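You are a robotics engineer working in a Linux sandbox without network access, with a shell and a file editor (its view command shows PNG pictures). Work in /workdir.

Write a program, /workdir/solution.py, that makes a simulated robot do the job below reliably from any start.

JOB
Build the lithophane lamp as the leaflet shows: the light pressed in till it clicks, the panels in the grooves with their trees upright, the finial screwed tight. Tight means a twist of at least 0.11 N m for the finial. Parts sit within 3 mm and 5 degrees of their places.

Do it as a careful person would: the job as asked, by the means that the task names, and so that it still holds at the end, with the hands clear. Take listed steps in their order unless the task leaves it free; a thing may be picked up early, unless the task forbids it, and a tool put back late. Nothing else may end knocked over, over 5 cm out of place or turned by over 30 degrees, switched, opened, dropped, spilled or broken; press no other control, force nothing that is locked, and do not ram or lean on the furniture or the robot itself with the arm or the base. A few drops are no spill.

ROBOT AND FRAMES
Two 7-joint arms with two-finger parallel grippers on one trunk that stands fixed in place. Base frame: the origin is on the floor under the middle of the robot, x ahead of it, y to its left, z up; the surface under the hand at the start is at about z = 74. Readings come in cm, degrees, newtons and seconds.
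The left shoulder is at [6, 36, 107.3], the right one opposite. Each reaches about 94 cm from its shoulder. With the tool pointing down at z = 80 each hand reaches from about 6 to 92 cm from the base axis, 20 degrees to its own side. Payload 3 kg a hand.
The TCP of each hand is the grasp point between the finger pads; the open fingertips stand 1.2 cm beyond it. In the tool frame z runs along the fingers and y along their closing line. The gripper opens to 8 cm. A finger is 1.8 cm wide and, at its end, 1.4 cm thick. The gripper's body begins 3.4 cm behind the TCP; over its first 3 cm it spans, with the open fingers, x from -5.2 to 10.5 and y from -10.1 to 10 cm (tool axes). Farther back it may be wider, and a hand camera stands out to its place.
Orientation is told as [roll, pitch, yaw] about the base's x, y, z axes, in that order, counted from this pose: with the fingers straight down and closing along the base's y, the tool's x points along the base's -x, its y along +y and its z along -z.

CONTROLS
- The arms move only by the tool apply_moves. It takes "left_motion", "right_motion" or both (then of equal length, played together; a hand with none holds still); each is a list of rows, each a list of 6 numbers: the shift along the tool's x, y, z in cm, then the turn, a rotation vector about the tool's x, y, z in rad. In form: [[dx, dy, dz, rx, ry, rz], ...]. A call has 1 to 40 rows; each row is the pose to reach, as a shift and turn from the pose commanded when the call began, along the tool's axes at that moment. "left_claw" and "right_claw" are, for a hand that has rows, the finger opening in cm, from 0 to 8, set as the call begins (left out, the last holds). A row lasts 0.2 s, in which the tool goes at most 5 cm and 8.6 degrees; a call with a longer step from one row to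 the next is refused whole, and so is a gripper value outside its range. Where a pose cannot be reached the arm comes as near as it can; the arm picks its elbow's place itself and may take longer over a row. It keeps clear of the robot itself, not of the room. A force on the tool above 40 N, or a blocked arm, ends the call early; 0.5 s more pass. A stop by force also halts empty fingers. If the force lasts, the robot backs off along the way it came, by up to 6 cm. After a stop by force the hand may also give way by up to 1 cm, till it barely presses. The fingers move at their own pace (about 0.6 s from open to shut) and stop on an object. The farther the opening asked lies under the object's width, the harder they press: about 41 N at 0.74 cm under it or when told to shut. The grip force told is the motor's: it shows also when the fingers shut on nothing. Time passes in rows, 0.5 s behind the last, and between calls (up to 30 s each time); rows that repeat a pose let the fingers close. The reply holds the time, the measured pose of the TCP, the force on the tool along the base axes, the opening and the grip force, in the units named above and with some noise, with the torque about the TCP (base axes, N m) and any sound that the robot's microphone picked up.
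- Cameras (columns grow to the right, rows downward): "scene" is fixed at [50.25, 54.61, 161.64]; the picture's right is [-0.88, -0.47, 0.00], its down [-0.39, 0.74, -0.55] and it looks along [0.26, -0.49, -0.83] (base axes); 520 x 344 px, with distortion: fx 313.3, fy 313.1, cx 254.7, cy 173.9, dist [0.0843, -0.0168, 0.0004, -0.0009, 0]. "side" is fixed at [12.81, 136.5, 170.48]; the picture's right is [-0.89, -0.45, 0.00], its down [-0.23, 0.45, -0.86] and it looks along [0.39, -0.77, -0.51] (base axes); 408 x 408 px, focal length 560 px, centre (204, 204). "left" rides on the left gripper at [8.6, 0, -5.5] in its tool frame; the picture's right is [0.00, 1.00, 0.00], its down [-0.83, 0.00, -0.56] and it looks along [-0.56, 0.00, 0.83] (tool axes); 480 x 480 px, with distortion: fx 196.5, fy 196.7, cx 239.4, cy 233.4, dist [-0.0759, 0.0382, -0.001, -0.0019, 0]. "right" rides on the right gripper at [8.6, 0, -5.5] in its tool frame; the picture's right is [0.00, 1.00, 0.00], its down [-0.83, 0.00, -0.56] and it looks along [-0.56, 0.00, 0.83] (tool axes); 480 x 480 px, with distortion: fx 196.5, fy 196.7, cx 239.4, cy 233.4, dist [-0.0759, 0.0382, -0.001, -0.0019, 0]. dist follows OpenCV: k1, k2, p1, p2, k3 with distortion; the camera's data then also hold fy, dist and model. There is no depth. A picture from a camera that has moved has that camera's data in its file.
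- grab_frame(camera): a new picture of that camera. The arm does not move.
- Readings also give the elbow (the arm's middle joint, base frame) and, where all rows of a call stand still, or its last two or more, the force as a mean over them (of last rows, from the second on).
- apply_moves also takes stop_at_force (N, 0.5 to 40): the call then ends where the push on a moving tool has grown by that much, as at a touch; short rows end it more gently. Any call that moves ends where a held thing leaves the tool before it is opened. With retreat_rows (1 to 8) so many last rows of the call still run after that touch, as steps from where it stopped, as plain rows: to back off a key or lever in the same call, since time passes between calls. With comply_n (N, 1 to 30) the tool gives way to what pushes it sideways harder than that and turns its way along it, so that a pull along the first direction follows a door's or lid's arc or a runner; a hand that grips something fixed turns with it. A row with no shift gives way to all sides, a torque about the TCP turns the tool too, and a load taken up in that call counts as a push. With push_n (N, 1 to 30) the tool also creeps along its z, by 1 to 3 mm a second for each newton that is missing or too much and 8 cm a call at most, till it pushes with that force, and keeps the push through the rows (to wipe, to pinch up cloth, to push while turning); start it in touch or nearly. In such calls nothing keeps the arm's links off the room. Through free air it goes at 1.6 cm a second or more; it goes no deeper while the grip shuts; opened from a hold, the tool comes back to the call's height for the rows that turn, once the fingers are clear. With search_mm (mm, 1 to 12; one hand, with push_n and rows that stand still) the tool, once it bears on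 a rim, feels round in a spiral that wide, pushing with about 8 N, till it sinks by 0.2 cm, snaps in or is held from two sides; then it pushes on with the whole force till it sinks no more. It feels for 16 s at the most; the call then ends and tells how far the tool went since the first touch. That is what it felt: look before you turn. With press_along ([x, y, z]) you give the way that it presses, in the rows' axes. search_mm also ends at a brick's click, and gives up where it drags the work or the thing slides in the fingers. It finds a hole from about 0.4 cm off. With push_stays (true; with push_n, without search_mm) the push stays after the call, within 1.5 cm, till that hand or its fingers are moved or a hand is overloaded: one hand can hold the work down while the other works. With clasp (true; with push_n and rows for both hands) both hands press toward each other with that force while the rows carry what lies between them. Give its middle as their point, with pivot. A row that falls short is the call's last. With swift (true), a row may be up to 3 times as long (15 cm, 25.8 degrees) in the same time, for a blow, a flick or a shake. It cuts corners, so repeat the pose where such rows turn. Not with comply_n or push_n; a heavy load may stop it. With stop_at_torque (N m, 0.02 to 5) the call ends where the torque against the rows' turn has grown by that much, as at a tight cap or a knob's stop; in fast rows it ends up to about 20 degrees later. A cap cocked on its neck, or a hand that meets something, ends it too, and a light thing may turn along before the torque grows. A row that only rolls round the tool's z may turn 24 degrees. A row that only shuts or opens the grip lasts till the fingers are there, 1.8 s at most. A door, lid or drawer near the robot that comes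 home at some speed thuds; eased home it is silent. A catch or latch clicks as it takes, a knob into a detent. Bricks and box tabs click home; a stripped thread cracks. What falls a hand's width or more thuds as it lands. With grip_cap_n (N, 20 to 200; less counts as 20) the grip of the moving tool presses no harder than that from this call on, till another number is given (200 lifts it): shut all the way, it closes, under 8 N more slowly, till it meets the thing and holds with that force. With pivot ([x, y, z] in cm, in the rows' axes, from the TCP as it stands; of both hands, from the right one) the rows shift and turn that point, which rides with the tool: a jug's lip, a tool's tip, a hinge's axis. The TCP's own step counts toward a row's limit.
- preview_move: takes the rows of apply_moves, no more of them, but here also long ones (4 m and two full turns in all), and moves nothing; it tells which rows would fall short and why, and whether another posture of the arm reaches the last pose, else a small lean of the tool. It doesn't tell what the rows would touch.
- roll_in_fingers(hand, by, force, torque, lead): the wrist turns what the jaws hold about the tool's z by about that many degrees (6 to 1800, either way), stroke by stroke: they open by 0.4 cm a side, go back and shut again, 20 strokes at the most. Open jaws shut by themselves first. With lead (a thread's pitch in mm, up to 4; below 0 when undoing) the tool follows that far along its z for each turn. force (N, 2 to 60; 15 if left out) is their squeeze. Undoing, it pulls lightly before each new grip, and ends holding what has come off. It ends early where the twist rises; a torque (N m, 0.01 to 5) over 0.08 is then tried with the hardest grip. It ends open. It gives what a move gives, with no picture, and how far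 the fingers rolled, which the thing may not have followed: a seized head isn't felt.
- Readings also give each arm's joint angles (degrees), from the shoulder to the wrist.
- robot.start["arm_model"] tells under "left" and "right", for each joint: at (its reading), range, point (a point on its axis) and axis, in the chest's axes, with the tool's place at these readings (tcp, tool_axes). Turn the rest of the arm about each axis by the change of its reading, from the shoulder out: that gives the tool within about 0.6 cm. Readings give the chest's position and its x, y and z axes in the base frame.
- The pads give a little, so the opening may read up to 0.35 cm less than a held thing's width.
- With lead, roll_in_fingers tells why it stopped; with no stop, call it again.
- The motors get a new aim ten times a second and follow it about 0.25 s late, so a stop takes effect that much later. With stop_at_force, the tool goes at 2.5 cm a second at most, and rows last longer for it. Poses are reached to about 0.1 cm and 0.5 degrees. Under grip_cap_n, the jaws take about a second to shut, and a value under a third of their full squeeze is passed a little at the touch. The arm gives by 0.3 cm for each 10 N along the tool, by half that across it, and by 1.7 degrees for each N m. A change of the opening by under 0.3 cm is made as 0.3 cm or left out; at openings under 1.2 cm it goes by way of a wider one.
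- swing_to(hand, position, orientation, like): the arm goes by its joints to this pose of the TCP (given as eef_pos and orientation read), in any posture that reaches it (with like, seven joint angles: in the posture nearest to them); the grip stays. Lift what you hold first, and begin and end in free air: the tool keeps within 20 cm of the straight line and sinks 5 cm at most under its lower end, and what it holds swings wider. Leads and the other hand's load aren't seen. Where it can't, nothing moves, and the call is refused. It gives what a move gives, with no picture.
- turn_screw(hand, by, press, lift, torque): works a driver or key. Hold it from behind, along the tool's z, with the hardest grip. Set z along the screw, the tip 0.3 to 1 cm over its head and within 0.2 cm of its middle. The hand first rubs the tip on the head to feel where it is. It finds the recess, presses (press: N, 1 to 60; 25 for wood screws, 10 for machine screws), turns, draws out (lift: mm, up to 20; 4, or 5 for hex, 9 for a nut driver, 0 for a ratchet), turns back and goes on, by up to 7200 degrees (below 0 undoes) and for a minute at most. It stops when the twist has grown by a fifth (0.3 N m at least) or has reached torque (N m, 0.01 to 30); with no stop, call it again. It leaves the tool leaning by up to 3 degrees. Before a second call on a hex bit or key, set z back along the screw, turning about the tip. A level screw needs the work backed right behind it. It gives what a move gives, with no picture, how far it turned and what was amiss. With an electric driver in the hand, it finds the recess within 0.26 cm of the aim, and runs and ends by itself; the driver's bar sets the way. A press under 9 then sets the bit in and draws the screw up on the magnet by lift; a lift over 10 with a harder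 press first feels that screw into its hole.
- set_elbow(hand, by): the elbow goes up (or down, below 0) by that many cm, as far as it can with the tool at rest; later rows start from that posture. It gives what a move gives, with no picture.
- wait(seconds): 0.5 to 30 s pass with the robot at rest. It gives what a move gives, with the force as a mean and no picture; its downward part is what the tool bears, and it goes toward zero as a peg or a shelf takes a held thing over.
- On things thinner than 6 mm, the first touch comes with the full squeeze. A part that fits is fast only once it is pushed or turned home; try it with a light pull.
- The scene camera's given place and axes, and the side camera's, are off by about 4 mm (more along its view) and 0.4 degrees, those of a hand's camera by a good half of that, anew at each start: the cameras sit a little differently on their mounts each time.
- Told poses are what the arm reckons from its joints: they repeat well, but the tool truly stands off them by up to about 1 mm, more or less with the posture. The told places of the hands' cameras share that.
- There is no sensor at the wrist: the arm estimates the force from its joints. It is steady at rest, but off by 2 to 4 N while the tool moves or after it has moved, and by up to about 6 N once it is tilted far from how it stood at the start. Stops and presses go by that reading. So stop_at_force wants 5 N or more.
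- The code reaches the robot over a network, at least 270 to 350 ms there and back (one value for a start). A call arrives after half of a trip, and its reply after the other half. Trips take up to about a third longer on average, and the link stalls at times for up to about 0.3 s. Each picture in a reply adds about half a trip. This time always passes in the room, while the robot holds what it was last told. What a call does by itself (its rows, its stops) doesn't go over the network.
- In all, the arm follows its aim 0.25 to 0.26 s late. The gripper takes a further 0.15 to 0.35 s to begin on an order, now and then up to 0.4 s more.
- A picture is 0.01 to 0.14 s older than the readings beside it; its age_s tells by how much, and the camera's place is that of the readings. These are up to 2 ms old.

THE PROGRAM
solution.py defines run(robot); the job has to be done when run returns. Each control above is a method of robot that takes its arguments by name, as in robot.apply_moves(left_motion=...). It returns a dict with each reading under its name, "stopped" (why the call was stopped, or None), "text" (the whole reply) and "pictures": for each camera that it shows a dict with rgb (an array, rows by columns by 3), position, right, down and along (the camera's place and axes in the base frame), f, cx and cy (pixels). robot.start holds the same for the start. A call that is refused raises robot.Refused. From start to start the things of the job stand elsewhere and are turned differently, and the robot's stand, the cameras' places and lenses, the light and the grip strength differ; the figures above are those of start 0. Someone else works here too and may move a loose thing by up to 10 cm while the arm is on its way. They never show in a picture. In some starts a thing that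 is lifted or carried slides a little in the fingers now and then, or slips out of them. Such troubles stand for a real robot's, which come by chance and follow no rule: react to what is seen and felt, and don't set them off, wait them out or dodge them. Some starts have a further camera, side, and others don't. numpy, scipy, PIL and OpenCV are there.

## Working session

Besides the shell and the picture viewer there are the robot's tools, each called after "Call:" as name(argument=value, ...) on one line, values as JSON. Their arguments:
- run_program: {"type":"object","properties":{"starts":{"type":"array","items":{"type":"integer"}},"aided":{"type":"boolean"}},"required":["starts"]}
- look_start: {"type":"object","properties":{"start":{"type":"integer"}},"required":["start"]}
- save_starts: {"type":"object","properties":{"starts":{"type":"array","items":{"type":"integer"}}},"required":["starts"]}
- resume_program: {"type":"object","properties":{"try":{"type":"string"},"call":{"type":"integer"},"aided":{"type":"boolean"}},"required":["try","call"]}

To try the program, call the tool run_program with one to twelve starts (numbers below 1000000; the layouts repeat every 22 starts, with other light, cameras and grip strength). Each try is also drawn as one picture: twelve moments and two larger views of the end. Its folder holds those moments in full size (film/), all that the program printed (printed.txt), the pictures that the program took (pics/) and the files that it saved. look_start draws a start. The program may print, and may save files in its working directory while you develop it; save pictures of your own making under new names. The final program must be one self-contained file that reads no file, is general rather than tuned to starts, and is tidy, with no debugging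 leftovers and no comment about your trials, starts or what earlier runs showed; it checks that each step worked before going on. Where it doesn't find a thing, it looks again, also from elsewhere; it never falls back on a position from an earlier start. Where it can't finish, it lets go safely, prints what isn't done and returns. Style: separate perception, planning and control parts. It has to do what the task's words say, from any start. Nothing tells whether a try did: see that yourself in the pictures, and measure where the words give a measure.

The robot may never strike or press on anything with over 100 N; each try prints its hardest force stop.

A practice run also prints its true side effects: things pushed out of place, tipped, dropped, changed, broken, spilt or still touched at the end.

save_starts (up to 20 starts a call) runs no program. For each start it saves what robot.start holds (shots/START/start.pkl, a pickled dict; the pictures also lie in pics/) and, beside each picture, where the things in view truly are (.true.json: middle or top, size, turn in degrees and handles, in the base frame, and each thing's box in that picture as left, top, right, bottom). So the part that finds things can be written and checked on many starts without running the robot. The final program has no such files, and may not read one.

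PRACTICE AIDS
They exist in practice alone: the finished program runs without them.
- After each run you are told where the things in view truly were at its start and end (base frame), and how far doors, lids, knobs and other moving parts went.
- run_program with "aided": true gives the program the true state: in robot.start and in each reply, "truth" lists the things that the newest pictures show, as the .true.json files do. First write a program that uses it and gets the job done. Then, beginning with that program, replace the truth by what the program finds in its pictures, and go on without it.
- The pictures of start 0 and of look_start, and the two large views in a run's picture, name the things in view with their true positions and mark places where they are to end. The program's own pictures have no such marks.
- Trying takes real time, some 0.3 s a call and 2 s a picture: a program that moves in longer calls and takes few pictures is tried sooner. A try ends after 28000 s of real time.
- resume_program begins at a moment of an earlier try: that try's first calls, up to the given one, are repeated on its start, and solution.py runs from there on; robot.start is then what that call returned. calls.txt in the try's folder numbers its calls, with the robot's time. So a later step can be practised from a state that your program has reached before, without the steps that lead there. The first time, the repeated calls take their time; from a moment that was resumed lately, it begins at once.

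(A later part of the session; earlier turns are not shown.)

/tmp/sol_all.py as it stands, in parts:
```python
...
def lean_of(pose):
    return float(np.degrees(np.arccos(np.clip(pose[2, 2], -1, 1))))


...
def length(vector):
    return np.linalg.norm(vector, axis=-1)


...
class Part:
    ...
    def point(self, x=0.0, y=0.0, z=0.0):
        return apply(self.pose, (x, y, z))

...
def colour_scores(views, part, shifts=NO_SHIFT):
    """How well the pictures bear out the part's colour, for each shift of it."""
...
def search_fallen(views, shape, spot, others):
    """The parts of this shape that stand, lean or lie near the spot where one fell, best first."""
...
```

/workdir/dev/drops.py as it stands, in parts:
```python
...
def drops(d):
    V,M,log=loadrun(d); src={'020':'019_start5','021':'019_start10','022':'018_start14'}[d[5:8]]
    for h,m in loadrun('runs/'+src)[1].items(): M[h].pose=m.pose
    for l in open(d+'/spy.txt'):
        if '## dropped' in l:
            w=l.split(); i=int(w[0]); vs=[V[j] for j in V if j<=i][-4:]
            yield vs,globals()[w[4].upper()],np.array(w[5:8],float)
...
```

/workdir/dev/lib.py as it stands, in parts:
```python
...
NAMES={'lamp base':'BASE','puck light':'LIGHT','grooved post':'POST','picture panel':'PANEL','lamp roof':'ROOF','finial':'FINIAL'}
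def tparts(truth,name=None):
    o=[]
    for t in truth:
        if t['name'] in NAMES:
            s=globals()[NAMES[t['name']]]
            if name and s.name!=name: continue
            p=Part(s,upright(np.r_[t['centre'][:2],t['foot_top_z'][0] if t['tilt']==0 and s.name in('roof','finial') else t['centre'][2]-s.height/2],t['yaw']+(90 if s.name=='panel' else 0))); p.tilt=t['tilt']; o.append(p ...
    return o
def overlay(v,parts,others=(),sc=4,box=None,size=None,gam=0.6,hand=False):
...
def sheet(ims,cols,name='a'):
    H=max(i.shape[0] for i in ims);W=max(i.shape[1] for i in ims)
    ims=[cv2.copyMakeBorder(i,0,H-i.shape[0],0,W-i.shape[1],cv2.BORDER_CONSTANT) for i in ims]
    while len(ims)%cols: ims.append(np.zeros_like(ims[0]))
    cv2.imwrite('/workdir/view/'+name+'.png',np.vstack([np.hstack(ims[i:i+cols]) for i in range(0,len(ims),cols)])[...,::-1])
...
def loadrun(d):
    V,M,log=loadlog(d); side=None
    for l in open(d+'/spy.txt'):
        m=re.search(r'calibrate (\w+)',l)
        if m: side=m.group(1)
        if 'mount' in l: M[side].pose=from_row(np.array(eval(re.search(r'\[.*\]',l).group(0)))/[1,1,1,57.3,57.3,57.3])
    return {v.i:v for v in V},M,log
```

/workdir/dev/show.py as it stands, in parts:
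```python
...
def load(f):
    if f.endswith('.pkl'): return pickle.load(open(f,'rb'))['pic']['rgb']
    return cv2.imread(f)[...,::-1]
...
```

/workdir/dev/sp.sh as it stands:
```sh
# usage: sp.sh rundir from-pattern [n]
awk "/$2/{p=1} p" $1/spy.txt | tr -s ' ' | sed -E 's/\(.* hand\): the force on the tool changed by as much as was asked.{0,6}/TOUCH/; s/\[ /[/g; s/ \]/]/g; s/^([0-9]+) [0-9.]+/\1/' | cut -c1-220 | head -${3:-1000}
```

```bash
cd /workdir && python dev/summ.py runs/025_*; sh dev/sp.sh runs/025_start10 "pick light" 60; sh dev/sp.sh runs/025_start10 "pick roof" 25
```

```text
025_start10 sunk -0.3 1.1 1.1 1.2 1.1 6.2 6.2 6.8 6.5 0.7 0.1 | chk .28 .04 .04 .06 .02 .04 .02 .06 .11 .04 .10 | twist 0.21 | click 1.55 | rolls 4 | touch 1 reach 2 thud 0
      37 96.8 ## trouble put the light in the robot refused: row 1 steps farther than a row can; nothing moved
      83 186.3 ## trouble bring the base within reach the part slipped out of the fingers
      306 667.3 ## trouble put the roof on the roof is not where it was
      true: post4 0.14/1/0 panel4 0.15/0/0 roof1 0.05/0/0 light1 0.00/0/0 finial1 0.03/0/0
025_start15 sunk 0.0 1.1 1.1 1.1 1.2 6.1 6.2 7.6 6.4 0.6 0.1 | chk .20 .06 .02 .04 .07 .09 .07 .03 .04 .04 .07 | twist 0.17 | click 1.3 | rolls 4 | touch 1 reach 0 thud 0
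      true: post4 0.18/1/0 panel4 0.15/1/0 roof1 0.05/1/0 light1 0.00/0/0 finial1 0.03/0/0
025_start16 sunk -0.1 1.2 1.2 1.2 1.1 6.1 6.1 6.0 5.8 0.6 0.1 | chk .28 .06 .02 .02 .02 .11 .05 .00 .04 .03 .08 | twist 0.17 | click 1.3 | rolls 4 | touch 1 reach 2 thud 0
      37 94.2 ## trouble put the light in the robot refused: row 1 steps farther than a row can; nothing moved
      true: post4 0.08/1/0 panel4 0.06/1/0 roof1 0.05/1/0 light1 0.00/0/0 finial1 0.03/0/0
025_start17 sunk -0.2 1.1 1.1 1.2 1.1 6.1 6.1 5.9 5.8 0.7 0.1 | chk .28 .04 .04 .06 .08 .11 .09 .06 .07 .05 .04 | twist 0.17 | click 1.3 | rolls 4 | touch 1 reach 0 thud 0
      true: post4 0.21/2/0 panel4 0.13/1/0 roof1 0.11/1/0 light1 0.00/0/0 finial1 0.10/0/0
35 pick light
36 ! [90.1, 23.38, 96.52] [-1.3, -0.4, -2.0] REACH
37 ## trouble put the light in the robot refused: row 1 steps farther than a row can; nothing moved
37 pick light
38 ! [90.31, 23.7, 96.42] [-1.3, 0.6, -2.1] REACH
42 light [87.85 26.27 75.68] s0.26 err [0.05 -0.03 0.08] yaw 0.0 lean 0.0/0
42 ## measure light [87.85 26.27 75.68] s0.26 err [0.05 -0.03 0.08] yaw 0.0 lean 0.0/0
47 insert
48 watch_held
49 light [79.68 11.49 79.19] s0.24 err [0.08 -0.01 0.19] yaw 0.0 lean 0.2/0
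49 lamp [79.66 11.46 75.31] s0.27 err [0.06 -0.04 0.11] yaw 0.1 lean 0.1/0
50 ## aim light [79.66 11.46 76.91] s0.00 err [0.06 -0.04 -0.29] yaw 0.0 lean 0.1/1
51 watch_held
52 light [79.63 11.46 77.21] s0.23 err [0.03 -0.04 0.21] yaw 0.0 lean 0.3/1
52 lamp [79.66 11.51 75.33] s0.29 err [0.06 0.01 0.13] yaw 0.1 lean 0.1/0
52 ## sunk -0.3
53 inspect
59 lamp [79.66 11.47 75.27] s0.29 err [0.06 -0.03 0.07] yaw 0.2 lean 0.1/0
59 ## check light [79.66 11.44 76.55] s0.25 err [0.06 -0.06 0.25] yaw 0.0 lean 0.2/0 0.278
62 lamp [79.65 11.48 75.29] s0.30 err [0.05 -0.02 0.09] yaw 0.1 lean 0.0/0
69 ! [79.68, 11.49, 78.48] [-9.7, 3.2, 22.8] snap 
69 ## click True 1.55 [-9.7 3.2 22.8]
73 lamp [79.66 11.48 75.29] s0.28 err [0.06 -0.02 0.09] yaw 0.1 lean 0.1/0
76 ! [79.6, 11.45, 79.22] [0.0, -0.5, -0.7] 5 (left hand): the held thing left the tool; the commanded pose is now the 
77 inspect
83 lamp [79.69 11.5 75.26] s0.30 err [0.09 -0.1 0.06] yaw 0.0 lean 0.1/0
83 ## trouble bring the base within reach the part slipped out of the fingers
86 lamp [79.67 11.51 75.29] s0.28 err [0.07 -0.09 0.09] yaw -0.1 lean 0.0/0
92 inspect
98 lamp [55.99 3.98 75.26] s0.29 err [0.09 -0.02 0.06] yaw 0.1 lean 0.1/0
98 calibrate right
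120 lamp [55.9 4.01 75.24] s0.30 err [0. 0.01 0.04] yaw 0.7 lean 0.1/0
120 ('mount', array([-0. , 0.2 , -0.03, -0.25, -0.03, -0.]))
120 pick post
125 post [74.01 -26.02 79.72] s0.31 err [-0.09 -0.02 0.12] yaw -0.1 lean 0.1/0
125 ## measure post [74.01 -26.02 79.72] s0.31 err [-0.09 -0.02 0.12] yaw -0.1 lean 0.1/0
130 insert
131 watch_held
132 post [59.82 8.15 83.61] s0.34 err [-0.08 -0.05 0.11] yaw 0.2 lean 0.4/0
132 lamp [55.85 3.93 75.22] s0.30 err [-0.05 -0.07 0.02] yaw 0.7 lean 0.1/0
133 ## aim post [59.86 8.02 81.42] s0.00 err [-0.14 0.02 -0.38] yaw -0.3 lean 0.1/1
134 watch_held
135 post [59.86 8.01 80.33] s0.32 err [-0.04 0.01 0.03] yaw -0.2 lean 0.4/1
135 lamp [55.84 3.9 75.27] s0.33 err [-0.06 -0.1 0.07] yaw 0.6 lean 0.1/0
135 ## sunk 1.092
136 inspect
142 lamp [55.88 4.01 75.24] s0.27 err [-0.02 0.01 0.04] yaw 0.7 lean 0.1/0
142 ## check post [59.86 8.09 80.28] s0.24 err [-0.04 -0.01 0.08] yaw 0.0 lean 0.1/0 0.045
142 pick post
147 post [74.53 -18.04 79.71] s0.29 err [-0.07 -0.04 0.11] yaw 0.3 lean 0.1/0
147 ## measure post [74.53 -18.04 79.71] s0.29 err [-0.07 -0.04 0.11] yaw 0.3 lean 0.1/0
152 insert
153 watch_held
154 post [51.7 8.02 83.55] s0.37 err [-0.1 0.02 0.15] yaw -0.4 lean 0.5/0
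154 lamp [55.89 3.97 75.27] s0.36 err [-0.01 -0.03 0.07] yaw 0.7 lean 0.2/0
155 ## aim post [51.81 7.96 81.48] s0.00 err [-0.09 0.06 -0.32] yaw -0.3 lean 0.2/0
156 watch_held
157 post [51.8 7.95 80.34] s0.33 err [-0.1 -0.05 0.14] yaw -0.4 lean 0.1/0
157 lamp [55.89 3.94 75.27] s0.38 err [-0.01 -0.06 0.07] yaw 0.8 lean 0.2/0
157 ## sunk 1.142
300 pick roof
306 roof [82.21 40.16 76.99] s0.07 err [0.01 4.96 0.09] yaw -0.3 lean 0.2/0
306 ## measure roof [82.85 41.03 76.51] s0.04 err [0.65 5.83 -0.39] yaw 3.5 lean 5.3/0
306 ## trouble put the roof on the roof is not where it was
306 pick roof
306 look_for
314 roof [82.27 35.12 76.98] s0.34 err [0.07 -0.08 0.08] yaw -0.7 lean 0.0/0
314 roof [82.28 37.76 76.96] s0.12 err [0.08 2.56 0.06] yaw -0.8 lean 0.0/0
314 roof [82.29 33.37 76.96] s0.12 err [0.09 -1.83 0.06] yaw -0.8 lean 0.0/0
314 roof [82.27 39.45 76.96] s0.08 err [0.07 4.25 0.06] yaw -0.7 lean 0.0/0
314 roof [82.47 35.04 76.4] s0.15 err [0.27 -0.16 -0.5] yaw 1.3 lean 0.2/0
314 roof [86.86 35.2 76.34] s0.08 err [4.66 -0. -0.56] yaw -0.7 lean 0.2/0
314 roof [82.28 37.89 76.36] s0.05 err [0.08 2.69 -0.54] yaw -1.3 lean 0.1/0
314 roof [82.31 32.3 76.35] s0.05 err [0.11 -2.9 -0.55] yaw -0.2 lean 0.1/0
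314 ## found roof [82.27 35.12 76.98] s0.34 err [0.07 -0.08 0.08] yaw -0.7 lean 0.0/0
320 roof [82.19 35.16 77.08] s0.35 err [-0.01 -0.04 0.18] yaw -0.7 lean 0.1/0
320 ## measure roof [82.19 35.16 77.08] s0.35 err [-0.01 -0.04 0.18] yaw -0.7 lean 0.1/0
325 insert
326 watch_held
327 roof [55.8 4.01 89.78] s0.30 err [-0.1 -0.09 0.18] yaw 0.0 lean 0.5/0
327 lamp [56.02 4.01 75.26] s0.22 err [0.12 0.01 0.06] yaw 0.3 lean 0.1/0
328 ## aim roof [55.98 4.02 87.61] s0.00 err [-0.12 0.02 -0.29] yaw 0.3 lean 0.1/0
329 watch_held
330 roof [56.13 3.96 86.96] s0.38 err [0.03 -0.04 0.06] yaw 0.2 lean 0.1/0
330 lamp [56.03 4.02 75.18] s0.21 err [0.13 0.02 -0.02] yaw 0.1 lean 0.2/0
```

View /workdir/runs/025_start10/film.png

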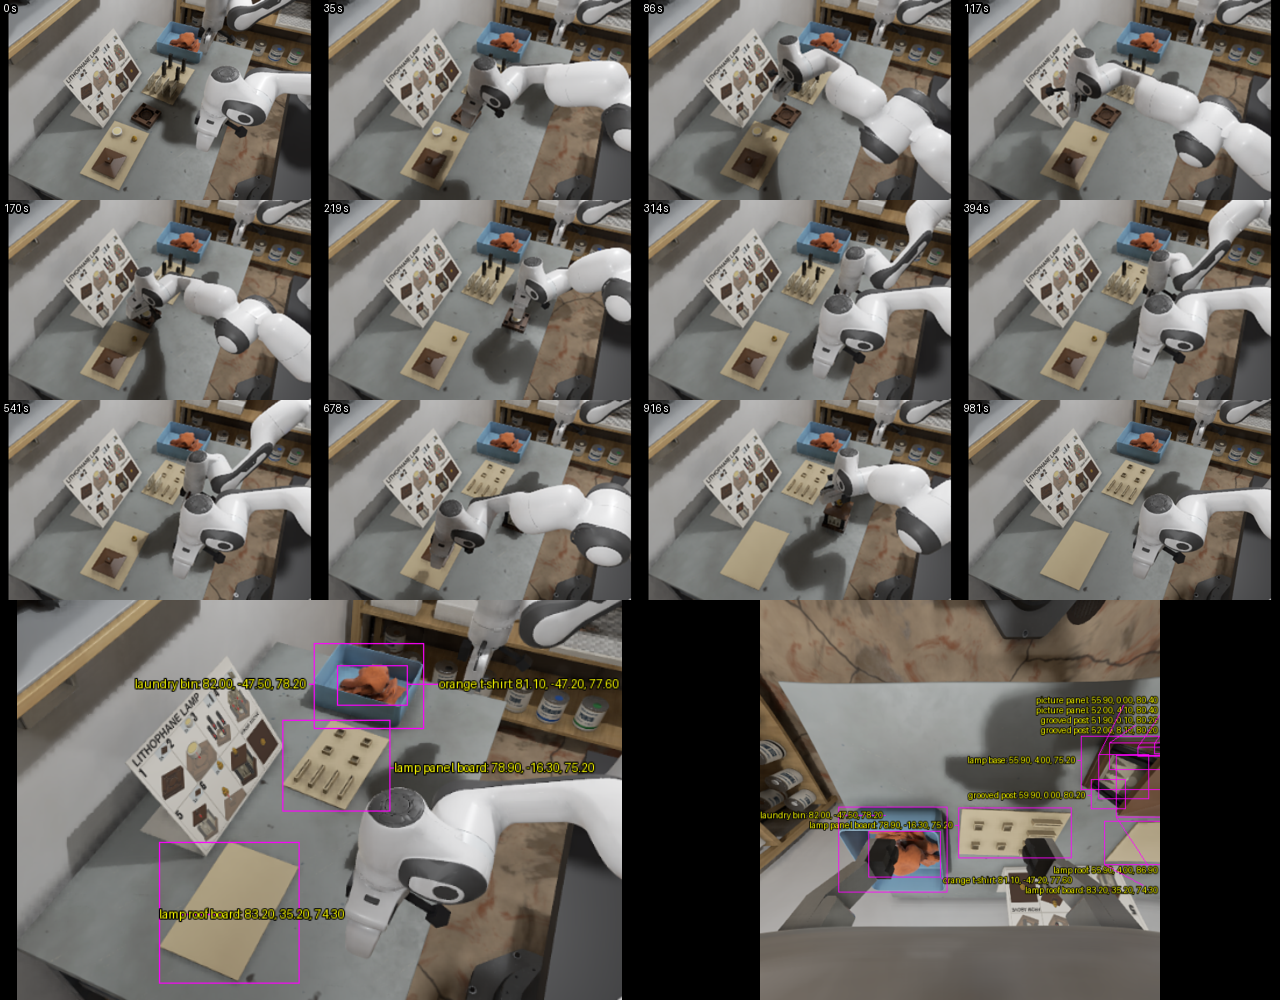

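```bash
cd /workdir && cat > /tmp/a.py <<'E'
exec(open('/workdir/dev/lib.py').read())
for d in ('025_start10','025_start16'):
    V,M,log=loadrun('runs/'+d)
    for i in range(34,48):
        n,k,o=log[i]
        if isinstance(o,dict): print(i,n,o['left_eef_pos'],o['left_orientation'],o['left_joint angles'],[l[:230] for l in o['text'].split('\n') if 'reach' in l])
        else: print(i,n,o)
    for i,(n,k,o) in enumerate(log):
        if isinstance(o,dict):
            for t in o.get('truth') or []:
                if 'leaf' in t['name'] or 'card' in t['name'] or 'instr' in t['name']: print(t); break
            else: continue
            break
E
python /tmp/a.py; ls shots/10 shots/10/pics
```

```text
34 apply_moves [76.76, 12.28, 95.01] [-0.2, -0.1, -98.5] [3.6, 45.4, 22.0, 71.6, -16.8, 66.3, -72.1] []
shots/10:
pics
start.pkl

shots/10/pics:
000_left.json
000_left.png
000_left.true.json
000_right.json
000_right.png
000_right.true.json
000_scene.json
000_scene.png
000_scene.true.json
000_side.json
000_side.png
000_side.true.jsonTraceback (most recent call last):
  File "/tmp/a.py", line 6, in <module>
    if isinstance(o,dict): print(i,n,o['left_eef_pos'],o['left_orientation'],o['left_joint angles'],[l[:230] for l in o['text'].split('\n') if 'reach' in l])
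                                     ~^^^^^^^^^^^^^^^^
KeyError: 'left_eef_pos'
```

```bash
cd /workdir && cat > /tmp/a.py <<'E'
exec(open('/workdir/dev/lib.py').read())
import json
for d in ('025_start10','025_start16'):
    V,M,log=loadrun('runs/'+d)
    for i in range(34,48):
        n,k,o=log[i]
        if isinstance(o,dict):
            if 'left_eef_pos' in o: print(i,n,o['left_eef_pos'],o['left_orientation'],o['left_joint angles'],[l[:230] for l in o['text'].split('\n') if 'reach' in l])
        else: print(i,n,o)
t=json.load(open('shots/10/pics/000_scene.true.json'))
print([x['name'] for x in (t if isinstance(t,list) else t['things'])])
E
python /tmp/a.py
```

```text
34 apply_moves [76.76, 12.28, 95.01] [-0.2, -0.1, -98.5] [3.6, 45.4, 22.0, 71.6, -16.8, 66.3, -72.1] []
36 apply_moves [90.1, 23.38, 96.52] [2.6, 14.3, 164.8] [-0.6, 71.2, 30.2, 27.4, -25.2, 70.6, -183.4] ['left hand out of reach, approached as far as the arm can: row 16 (row 16: the arm is stretched; short by 0.5 cm and 3.0 degrees)']
37 apply_moves row 1 steps farther than a row can; nothing moved
38 apply_moves [90.31, 23.7, 96.42] [2.0, 14.8, 162.7] [0.0, 72.9, 30.2, 24.5, -25.2, 71.2, -186.2] ['left hand out of reach, approached as far as the arm can: row 3 (row 3: the arm is stretched; short by 0.6 cm and 2.0 degrees)']
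40 apply_moves [90.31, 23.74, 96.41] [2.0, 14.8, 162.8] [-0.5, 72.0, 30.3, 26.3, -25.3, 70.4, -185.8] []
41 apply_moves [88.03, 26.18, 80.61] [-0.1, 16.2, -165.1] [-1.5, 67.5, 16.0, 56.4, -28.7, 44.6, -143.7] []
43 apply_moves [87.79, 26.33, 79.66] [0.2, 15.9, -150.2] [1.7, 69.1, 11.9, 53.2, -27.4, 47.7, -128.7] []
44 apply_moves [87.82, 26.34, 76.66] [-0.1, 16.0, -150.1] [2.5, 73.6, 11.3, 49.2, -27.5, 47.3, -128.5] []
45 apply_moves [87.82, 26.34, 76.66] [-0.1, 16.0, -150.1] [2.5, 73.6, 11.3, 49.2, -27.5, 47.3, -128.5] []
46 apply_moves [87.85, 26.34, 79.69] [-0.1, 16.0, -150.0] [2.0, 69.3, 11.7, 52.6, -27.4, 48.3, -128.5] []
47 apply_moves [87.83, 26.26, 96.5] [-0.1, 16.0, -150.1] [0.9, 54.7, 14.4, 54.7, -24.9, 60.8, -131.7] []
34 apply_moves [76.51, 10.85, 95.04] [-0.3, 0.2, -99.6] [3.7, 46.5, 24.1, 70.3, -18.8, 67.4, -71.3] []
36 apply_moves [90.55, 25.35, 96.39] [1.9, 15.0, 161.9] [-0.2, 71.0, 23.6, 26.8, -18.3, 69.7, -189.0] ['left hand out of reach, approached as far as the arm can: row 17 (row 17: the arm is stretched; short by 1.4 cm and 7.0 degrees)']
37 apply_moves row 1 steps farther than a row can; nothing moved
38 apply_moves [90.52, 25.38, 96.5] [1.8, 15.1, 160.9] [0.9, 73.1, 23.0, 22.4, -17.4, 71.6, -190.7] ['left hand out of reach, approached as far as the arm can: row 3 (row 3: the arm is stretched; short by 1.4 cm and 6.0 degrees)']
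40 apply_moves [90.52, 25.37, 96.52] [1.4, 15.0, 160.8] [1.0, 72.9, 22.8, 22.6, -17.7, 71.5, -190.6] []
41 apply_moves [88.23, 27.92, 80.61] [-0.1, 16.3, -165.1] [-0.9, 66.8, 12.6, 57.0, -24.4, 43.3, -146.6] []
43 apply_moves [87.84, 27.86, 96.52] [10.4, -7.7, -58.3] [4.2, 52.5, 2.7, 57.3, -2.8, 57.2, -50.7] []
44 apply_moves [87.68, 27.87, 80.68] [0.1, -12.1, -14.9] [6.4, 66.3, -1.7, 55.7, 4.7, 46.1, -11.9] []
45 apply_moves [87.68, 27.86, 79.62] [0.1, -12.1, -14.9] [6.4, 67.7, -1.7, 54.8, 4.7, 45.6, -11.9] []
46 apply_moves [87.7, 27.86, 76.65] [0.1, -12.1, -14.9] [6.3, 71.8, -1.5, 51.6, 4.6, 44.7, -11.9] []
47 apply_moves [87.69, 27.85, 76.62] [0.1, -12.1, -14.9] [6.3, 71.8, -1.5, 51.6, 4.6, 44.6, -11.9] []
['lamp base', 'grooved post', 'picture panel', 'grooved post', 'picture panel', 'grooved post', 'picture panel', 'grooved post', 'picture panel', 'lamp roof', 'puck light', 'finial', 'lamp panel board', 'orange t-shirt']
```

```bash
cd /workdir && ls runs/025_start10/film; python - <<'E'
import cv2,glob,numpy as np
f=sorted(glob.glob('/workdir/runs/025_start10/film/*'))
a=cv2.imread(f[3]); b=cv2.imread('/workdir/shots/10/pics/000_side.png')
a=cv2.resize(a,None,fx=2,fy=2,interpolation=cv2.INTER_CUBIC); b=cv2.resize(b,(a.shape[0],a.shape[0]))
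cv2.imwrite('/workdir/view/a.png',np.hstack([a[:,:800],b]))
E
```

```text
00_0s.png
01_35s.png
02_86s.png
03_117s.png
04_170s.png
05_219s.png
06_314s.png
07_394s.png
08_541s.png
09_678s.png
10_916s.png
11_981s.png
```

View /workdir/view/a.png

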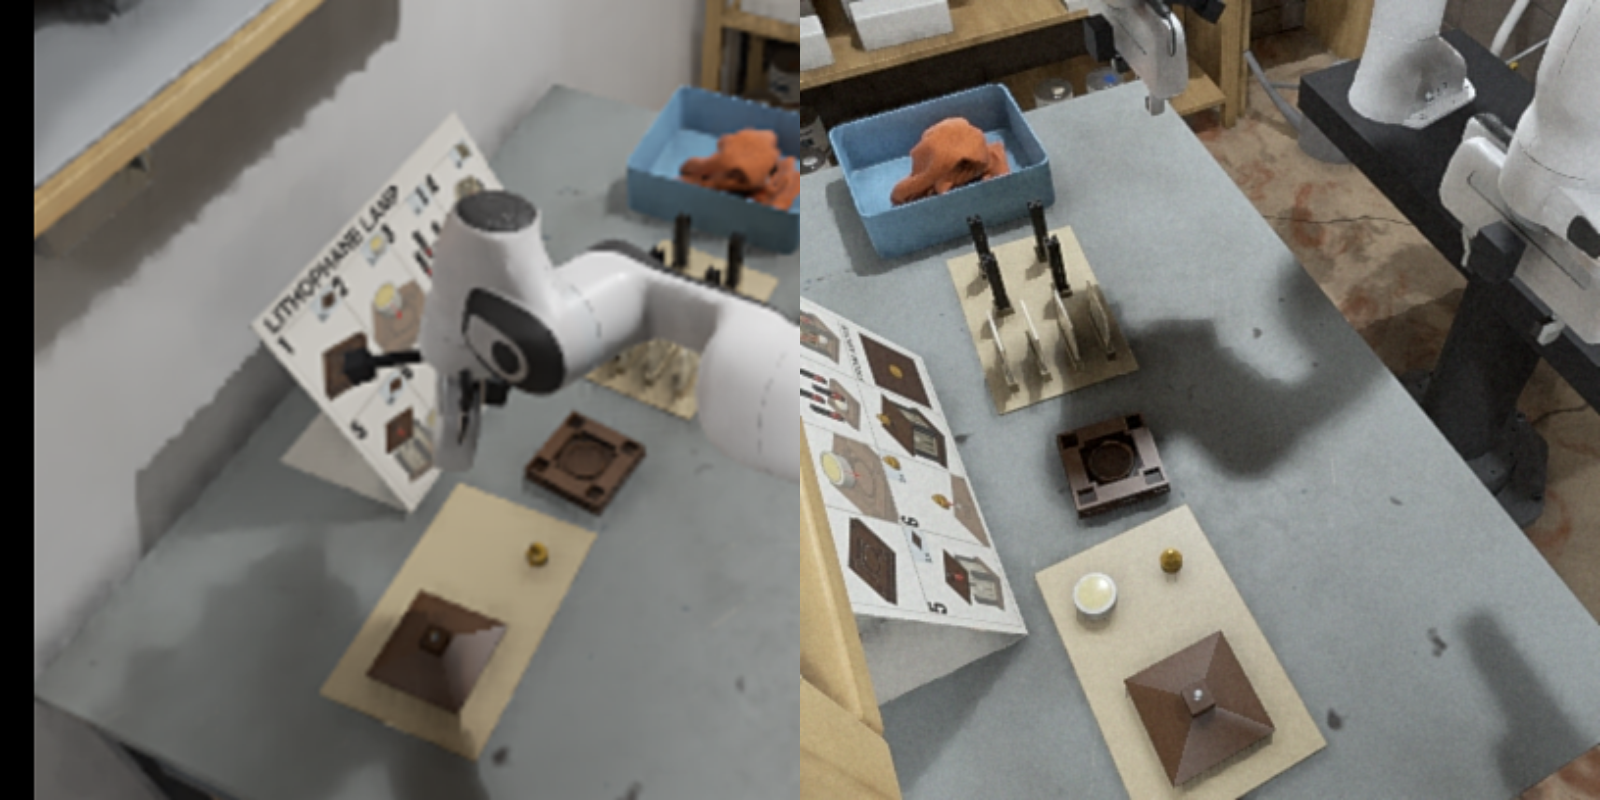

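```bash
cd /workdir && cat dev/drops.py; cat /tmp/f1.py; python - <<'E'
import json,glob,collections
import numpy as np
D=collections.defaultdict(list)
for s in range(40):
    seen=set()
    for f in glob.glob(f'/workdir/shots/{s}/pics/*.true.json'):
        t=json.load(open(f)); t=t if isinstance(t,list) else t['things']
        for x in t:
            k=(x['name'],tuple(x.get('centre',x.get('top',[0,0,0]))))
            if k not in seen: seen.add(k); D[x['name']].append([*k[1],*x['size']])
for k,v in D.items(): v=np.array(v); print(k,len(v),v.min(0),v.max(0))
E
```

```text
exec(open('/workdir/dev/lib.py').read())
def drops(d):
    V,M,log=loadrun(d); src={'020':'019_start5','021':'019_start10','022':'018_start14'}[d[5:8]]
    for h,m in loadrun('runs/'+src)[1].items(): M[h].pose=m.pose
    for l in open(d+'/spy.txt'):
        if '## dropped' in l:
            w=l.split(); i=int(w[0]); vs=[V[j] for j in V if j<=i][-4:]
            yield vs,globals()[w[4].upper()],np.array(w[5:8],float)
if __name__=='__main__' and 'NOSHOW' not in globals():
    ims=[]
    for d in ('runs/020_start5','runs/021_start10','runs/022_start14'):
        for vs,sh,c in drops(d):
            ims.append(overlay(vs[0],[Part(FINIAL,shift(0,0,0))],box=(130,130,370,370),sc=1))
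    sheet(ims,6)
NOSHOW=1
exec(open('/workdir/dev/drops.py').read())
import time
out=[]
for d in sys.argv[2:]:
  old=[]
  for vs,sh,c in drops(d):
    T={(t['name'],*t['centre']):t for v in vs for t in v.truth if t['name'] in NAMES}.values()
    known=[p for p in tparts(list(T)) if p.tilt<2 and length((p.point()-c)[:2])>1.5]
    known+=[p for p in old if any(length(t['centre']-p.point(z=p.shape.height/2))<.5 for t in T)]
    t0=time.time(); F=search_fallen(vs,sh,c,known)
    Ts=[t for t in T if NAMES[t['name']]==sh.name.upper()]
    def err(p): t=min(Ts,key=lambda t:length(t['centre']-p.point(z=sh.height/2))); return length(t['centre']-p.point(z=sh.height/2)),t['tilt']
    G=sorted(F,key=lambda p:-p.support)
    print(d[5:8],sh.name,'%ds'%(time.time()-t0),*['| %.2f #%d s%.2f c%.2f e%.1f %d/%d'%(*p.score,p.support,colour_scores(vs,p)[0],err(p)[0],lean_of(p.pose),err(p)[1]) for p in G[:3]],flush=True)
    old+=[p for p in G[:1] if lean_of(p.pose)>8]
    out.append(overlay(vs[0],G[:1],known,size=240))
sheet(out,6,sys.argv[1])Traceback (most recent call last):
  File "<stdin>", line 10, in <module>
KeyError: 'size'
```

```bash
cd /workdir && python - <<'E'
import json,glob,collections
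import numpy as np
D=collections.defaultdict(list)
for s in range(40):
    seen=set()
    for f in glob.glob(f'/workdir/shots/{s}/pics/*.true.json'):
        t=json.load(open(f)); t=t if isinstance(t,list) else t['things']
        for x in t:
            k=(x['name'],tuple(x.get('centre',x.get('top',[0,0,0]))))
            if k not in seen: seen.add(k); D[x['name']].append([*k[1],x['yaw']])
print(x)
for k,v in D.items(): v=np.array(v); print(k,len(v),v.min(0),v.max(0))
E
cat > /tmp/f1.py <<'E'
NOSHOW=1
exec(open('/workdir/dev/drops.py').read())
import time
out=[];S=[]
for d in sys.argv[2:]:
  old=[]
  for vs,sh,c in drops(d):
    T={(t['name'],*t['centre']):t for v in vs for t in v.truth if t['name'] in NAMES}.values()
    known=[p for p in tparts(list(T)) if p.tilt<2 and length((p.point()-c)[:2])>1.5]
    known+=[p for p in old if any(length(t['centre']-p.point(z=p.shape.height/2))<.5 for t in T)]
    t0=time.time(); F=search_fallen(vs,sh,c,known)
    Ts=[t for t in T if NAMES[t['name']]==sh.name.upper()]
    def err(p): t=min(Ts,key=lambda t:length(t['centre']-p.point(z=sh.height/2))); return length(t['centre']-p.point(z=sh.height/2)),t['tilt']
    G=sorted(F,key=lambda p:-p.support)
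    print(d[5:8],sh.name,'%ds'%(time.time()-t0),*['| s%.2f c%.2f e%.1f %d/%d'%(p.support,colour_scores(vs,p)[0],err(p)[0],lean_of(p.pose),err(p)[1]) for p in G[:2]],flush=True)
    old+=[p for p in G[:1] if lean_of(p.pose)>8]
    if G: S.append((d,sh.name,G[0].pose,[(p.shape.name,p.pose) for p in known]))
    out.append(overlay(vs[0],G[:1],known,size=240))
sheet(out,6,sys.argv[1]); pickle.dump(S,open('/tmp/%s.pkl'%sys.argv[1],'wb'))
E
(python /tmp/f1.py fa runs/020_start5 runs/021_start10 > /tmp/fa.txt 2>&1 &) ; timeout 560 python /tmp/f1.py fb runs/022_start14; cat /tmp/fa.txt
```

```text
022 post 36s | s0.20 c0.51 e0.1 95/95 | s0.20 c0.51 e0.1 95/95
022 panel 60s | s0.22 c0.84 e0.1 16/16 | s0.22 c0.83 e0.1 16/16
022 post 36s | s0.27 c0.46 e0.1 89/90 | s0.27 c0.48 e0.1 90/90
022 panel 67s | s0.14 c0.78 e0.1 5/0
022 panel 60s | s0.34 c0.83 e0.1 90/90 | s0.34 c0.83 e0.1 90/90
022 post 37s | s0.23 c0.69 e0.1 65/65 | s0.23 c0.69 e0.1 64/65
022 post 37s | s0.23 c0.60 e0.1 89/90 | s0.23 c0.60 e0.1 89/90
020 post 37s | s0.23 c0.63 e0.1 0/0 | s0.23 c0.64 e0.1 0/0
020 panel 62s | s0.26 c0.72 e0.1 17/17 | s0.26 c0.72 e0.1 17/17
020 panel 67s | s0.26 c0.71 e0.1 17/17 | s0.25 c0.72 e0.1 17/17
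020 post 36s | s0.24 c0.60 e0.1 39/40 | s0.18 c0.62 e0.8 38/40
020 panel 61s | s0.25 c0.70 e0.4 2/0 | s0.18 c0.69 e0.1 3/0
020 post 37s | s0.24 c0.48 e0.2 100/101 | s0.24 c0.46 e0.2 100/101Traceback (most recent call last):
  File "<stdin>", line 10, in <module>
KeyError: 'yaw'
```

```bash
cd /workdir && python - <<'E'
import json,glob,collections
import numpy as np
D=collections.defaultdict(list)
for s in range(40):
    seen=set()
    for f in glob.glob(f'/workdir/shots/{s}/pics/*.true.json'):
        t=json.load(open(f)); t=t if isinstance(t,list) else t['things']
        for x in t:
            k=(x['name'],tuple(x.get('centre',x.get('top',[0,0,0]))))
            if k not in seen: seen.add(k); D[x['name']].append([*k[1],x.get('yaw',0)])
for k,v in D.items(): v=np.array(v); print(k,len(v),v.min(0),v.max(0))
E
sleep 330; cat /tmp/fa.txt; python - <<'E'
import cv2,numpy as np
cv2.imwrite('/workdir/view/a.png',np.vstack([cv2.imread('/workdir/view/f%s.png'%k) for k in 'ab']))
E
```

```text
lamp base 40 [  78.     6.1   75.2 -112. ] [ 81.7  13.   75.2 -59. ]
grooved post 160 [  72.1  -29.1   79.6 -100. ] [ 85.9 -16.4  79.6 -83. ]
picture panel 160 [  72.5  -10.8   78.6 -100. ] [ 87.7  -5.8  78.6 -83. ]
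lamp roof 40 [  75.8   41.2   76.9 -100. ] [ 83.4  44.3  76.9 -76. ]
puck light 40 [  83.6   25.9   75.6 -100. ] [ 87.8  28.9  75.6 -76. ]
finial 40 [  74.6   25.8   76.1 -100. ] [ 78.8  29.9  76.1 -76. ]
lamp panel board 32 [  78.   -19.    75.2 -100. ] [ 81.  -14.7  75.2 -83. ]
lamp roof board 31 [  77.2   35.2   74.3 -100. ] [ 83.2  38.4  74.3 -76. ]
orange t-shirt 21 [ 81.1 -47.2  77.6   0. ] [ 81.1 -47.2  77.6   0. ]
laundry bin 17 [ 82.  -47.5  78.2   0. ] [ 82.  -47.5  78.2   0. ]
020 post 37s | s0.23 c0.63 e0.1 0/0 | s0.23 c0.64 e0.1 0/0
020 panel 62s | s0.26 c0.72 e0.1 17/17 | s0.26 c0.72 e0.1 17/17
020 panel 67s | s0.26 c0.71 e0.1 17/17 | s0.25 c0.72 e0.1 17/17
020 post 36s | s0.24 c0.60 e0.1 39/40 | s0.18 c0.62 e0.8 38/40
020 panel 61s | s0.25 c0.70 e0.4 2/0 | s0.18 c0.69 e0.1 3/0
020 post 37s | s0.24 c0.48 e0.2 100/101 | s0.24 c0.46 e0.2 100/101
021 post 37s | s0.21 c0.65 e0.1 0/0 | s0.17 c0.43 e9.7 89/0
021 panel 59s | s0.38 c0.59 e0.1 95/95 | s0.38 c0.58 e0.1 95/95
021 post 35s | s0.24 c0.61 e0.1 90/90 | s0.24 c0.61 e0.1 89/90
021 panel 59s | s0.33 c0.76 e0.1 90/90 | s0.33 c0.71 e0.1 90/90
021 panel 62s | s0.38 c0.57 e0.1 90/90 | s0.21 c0.71 e0.1 12/13
021 post 34s | s0.24 c0.53 e0.1 16/17 | s0.24 c0.53 e0.1 16/17
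021 post 33s | s0.22 c0.55 e0.1 89/90 | s0.22 c0.58 e0.1 89/90
```

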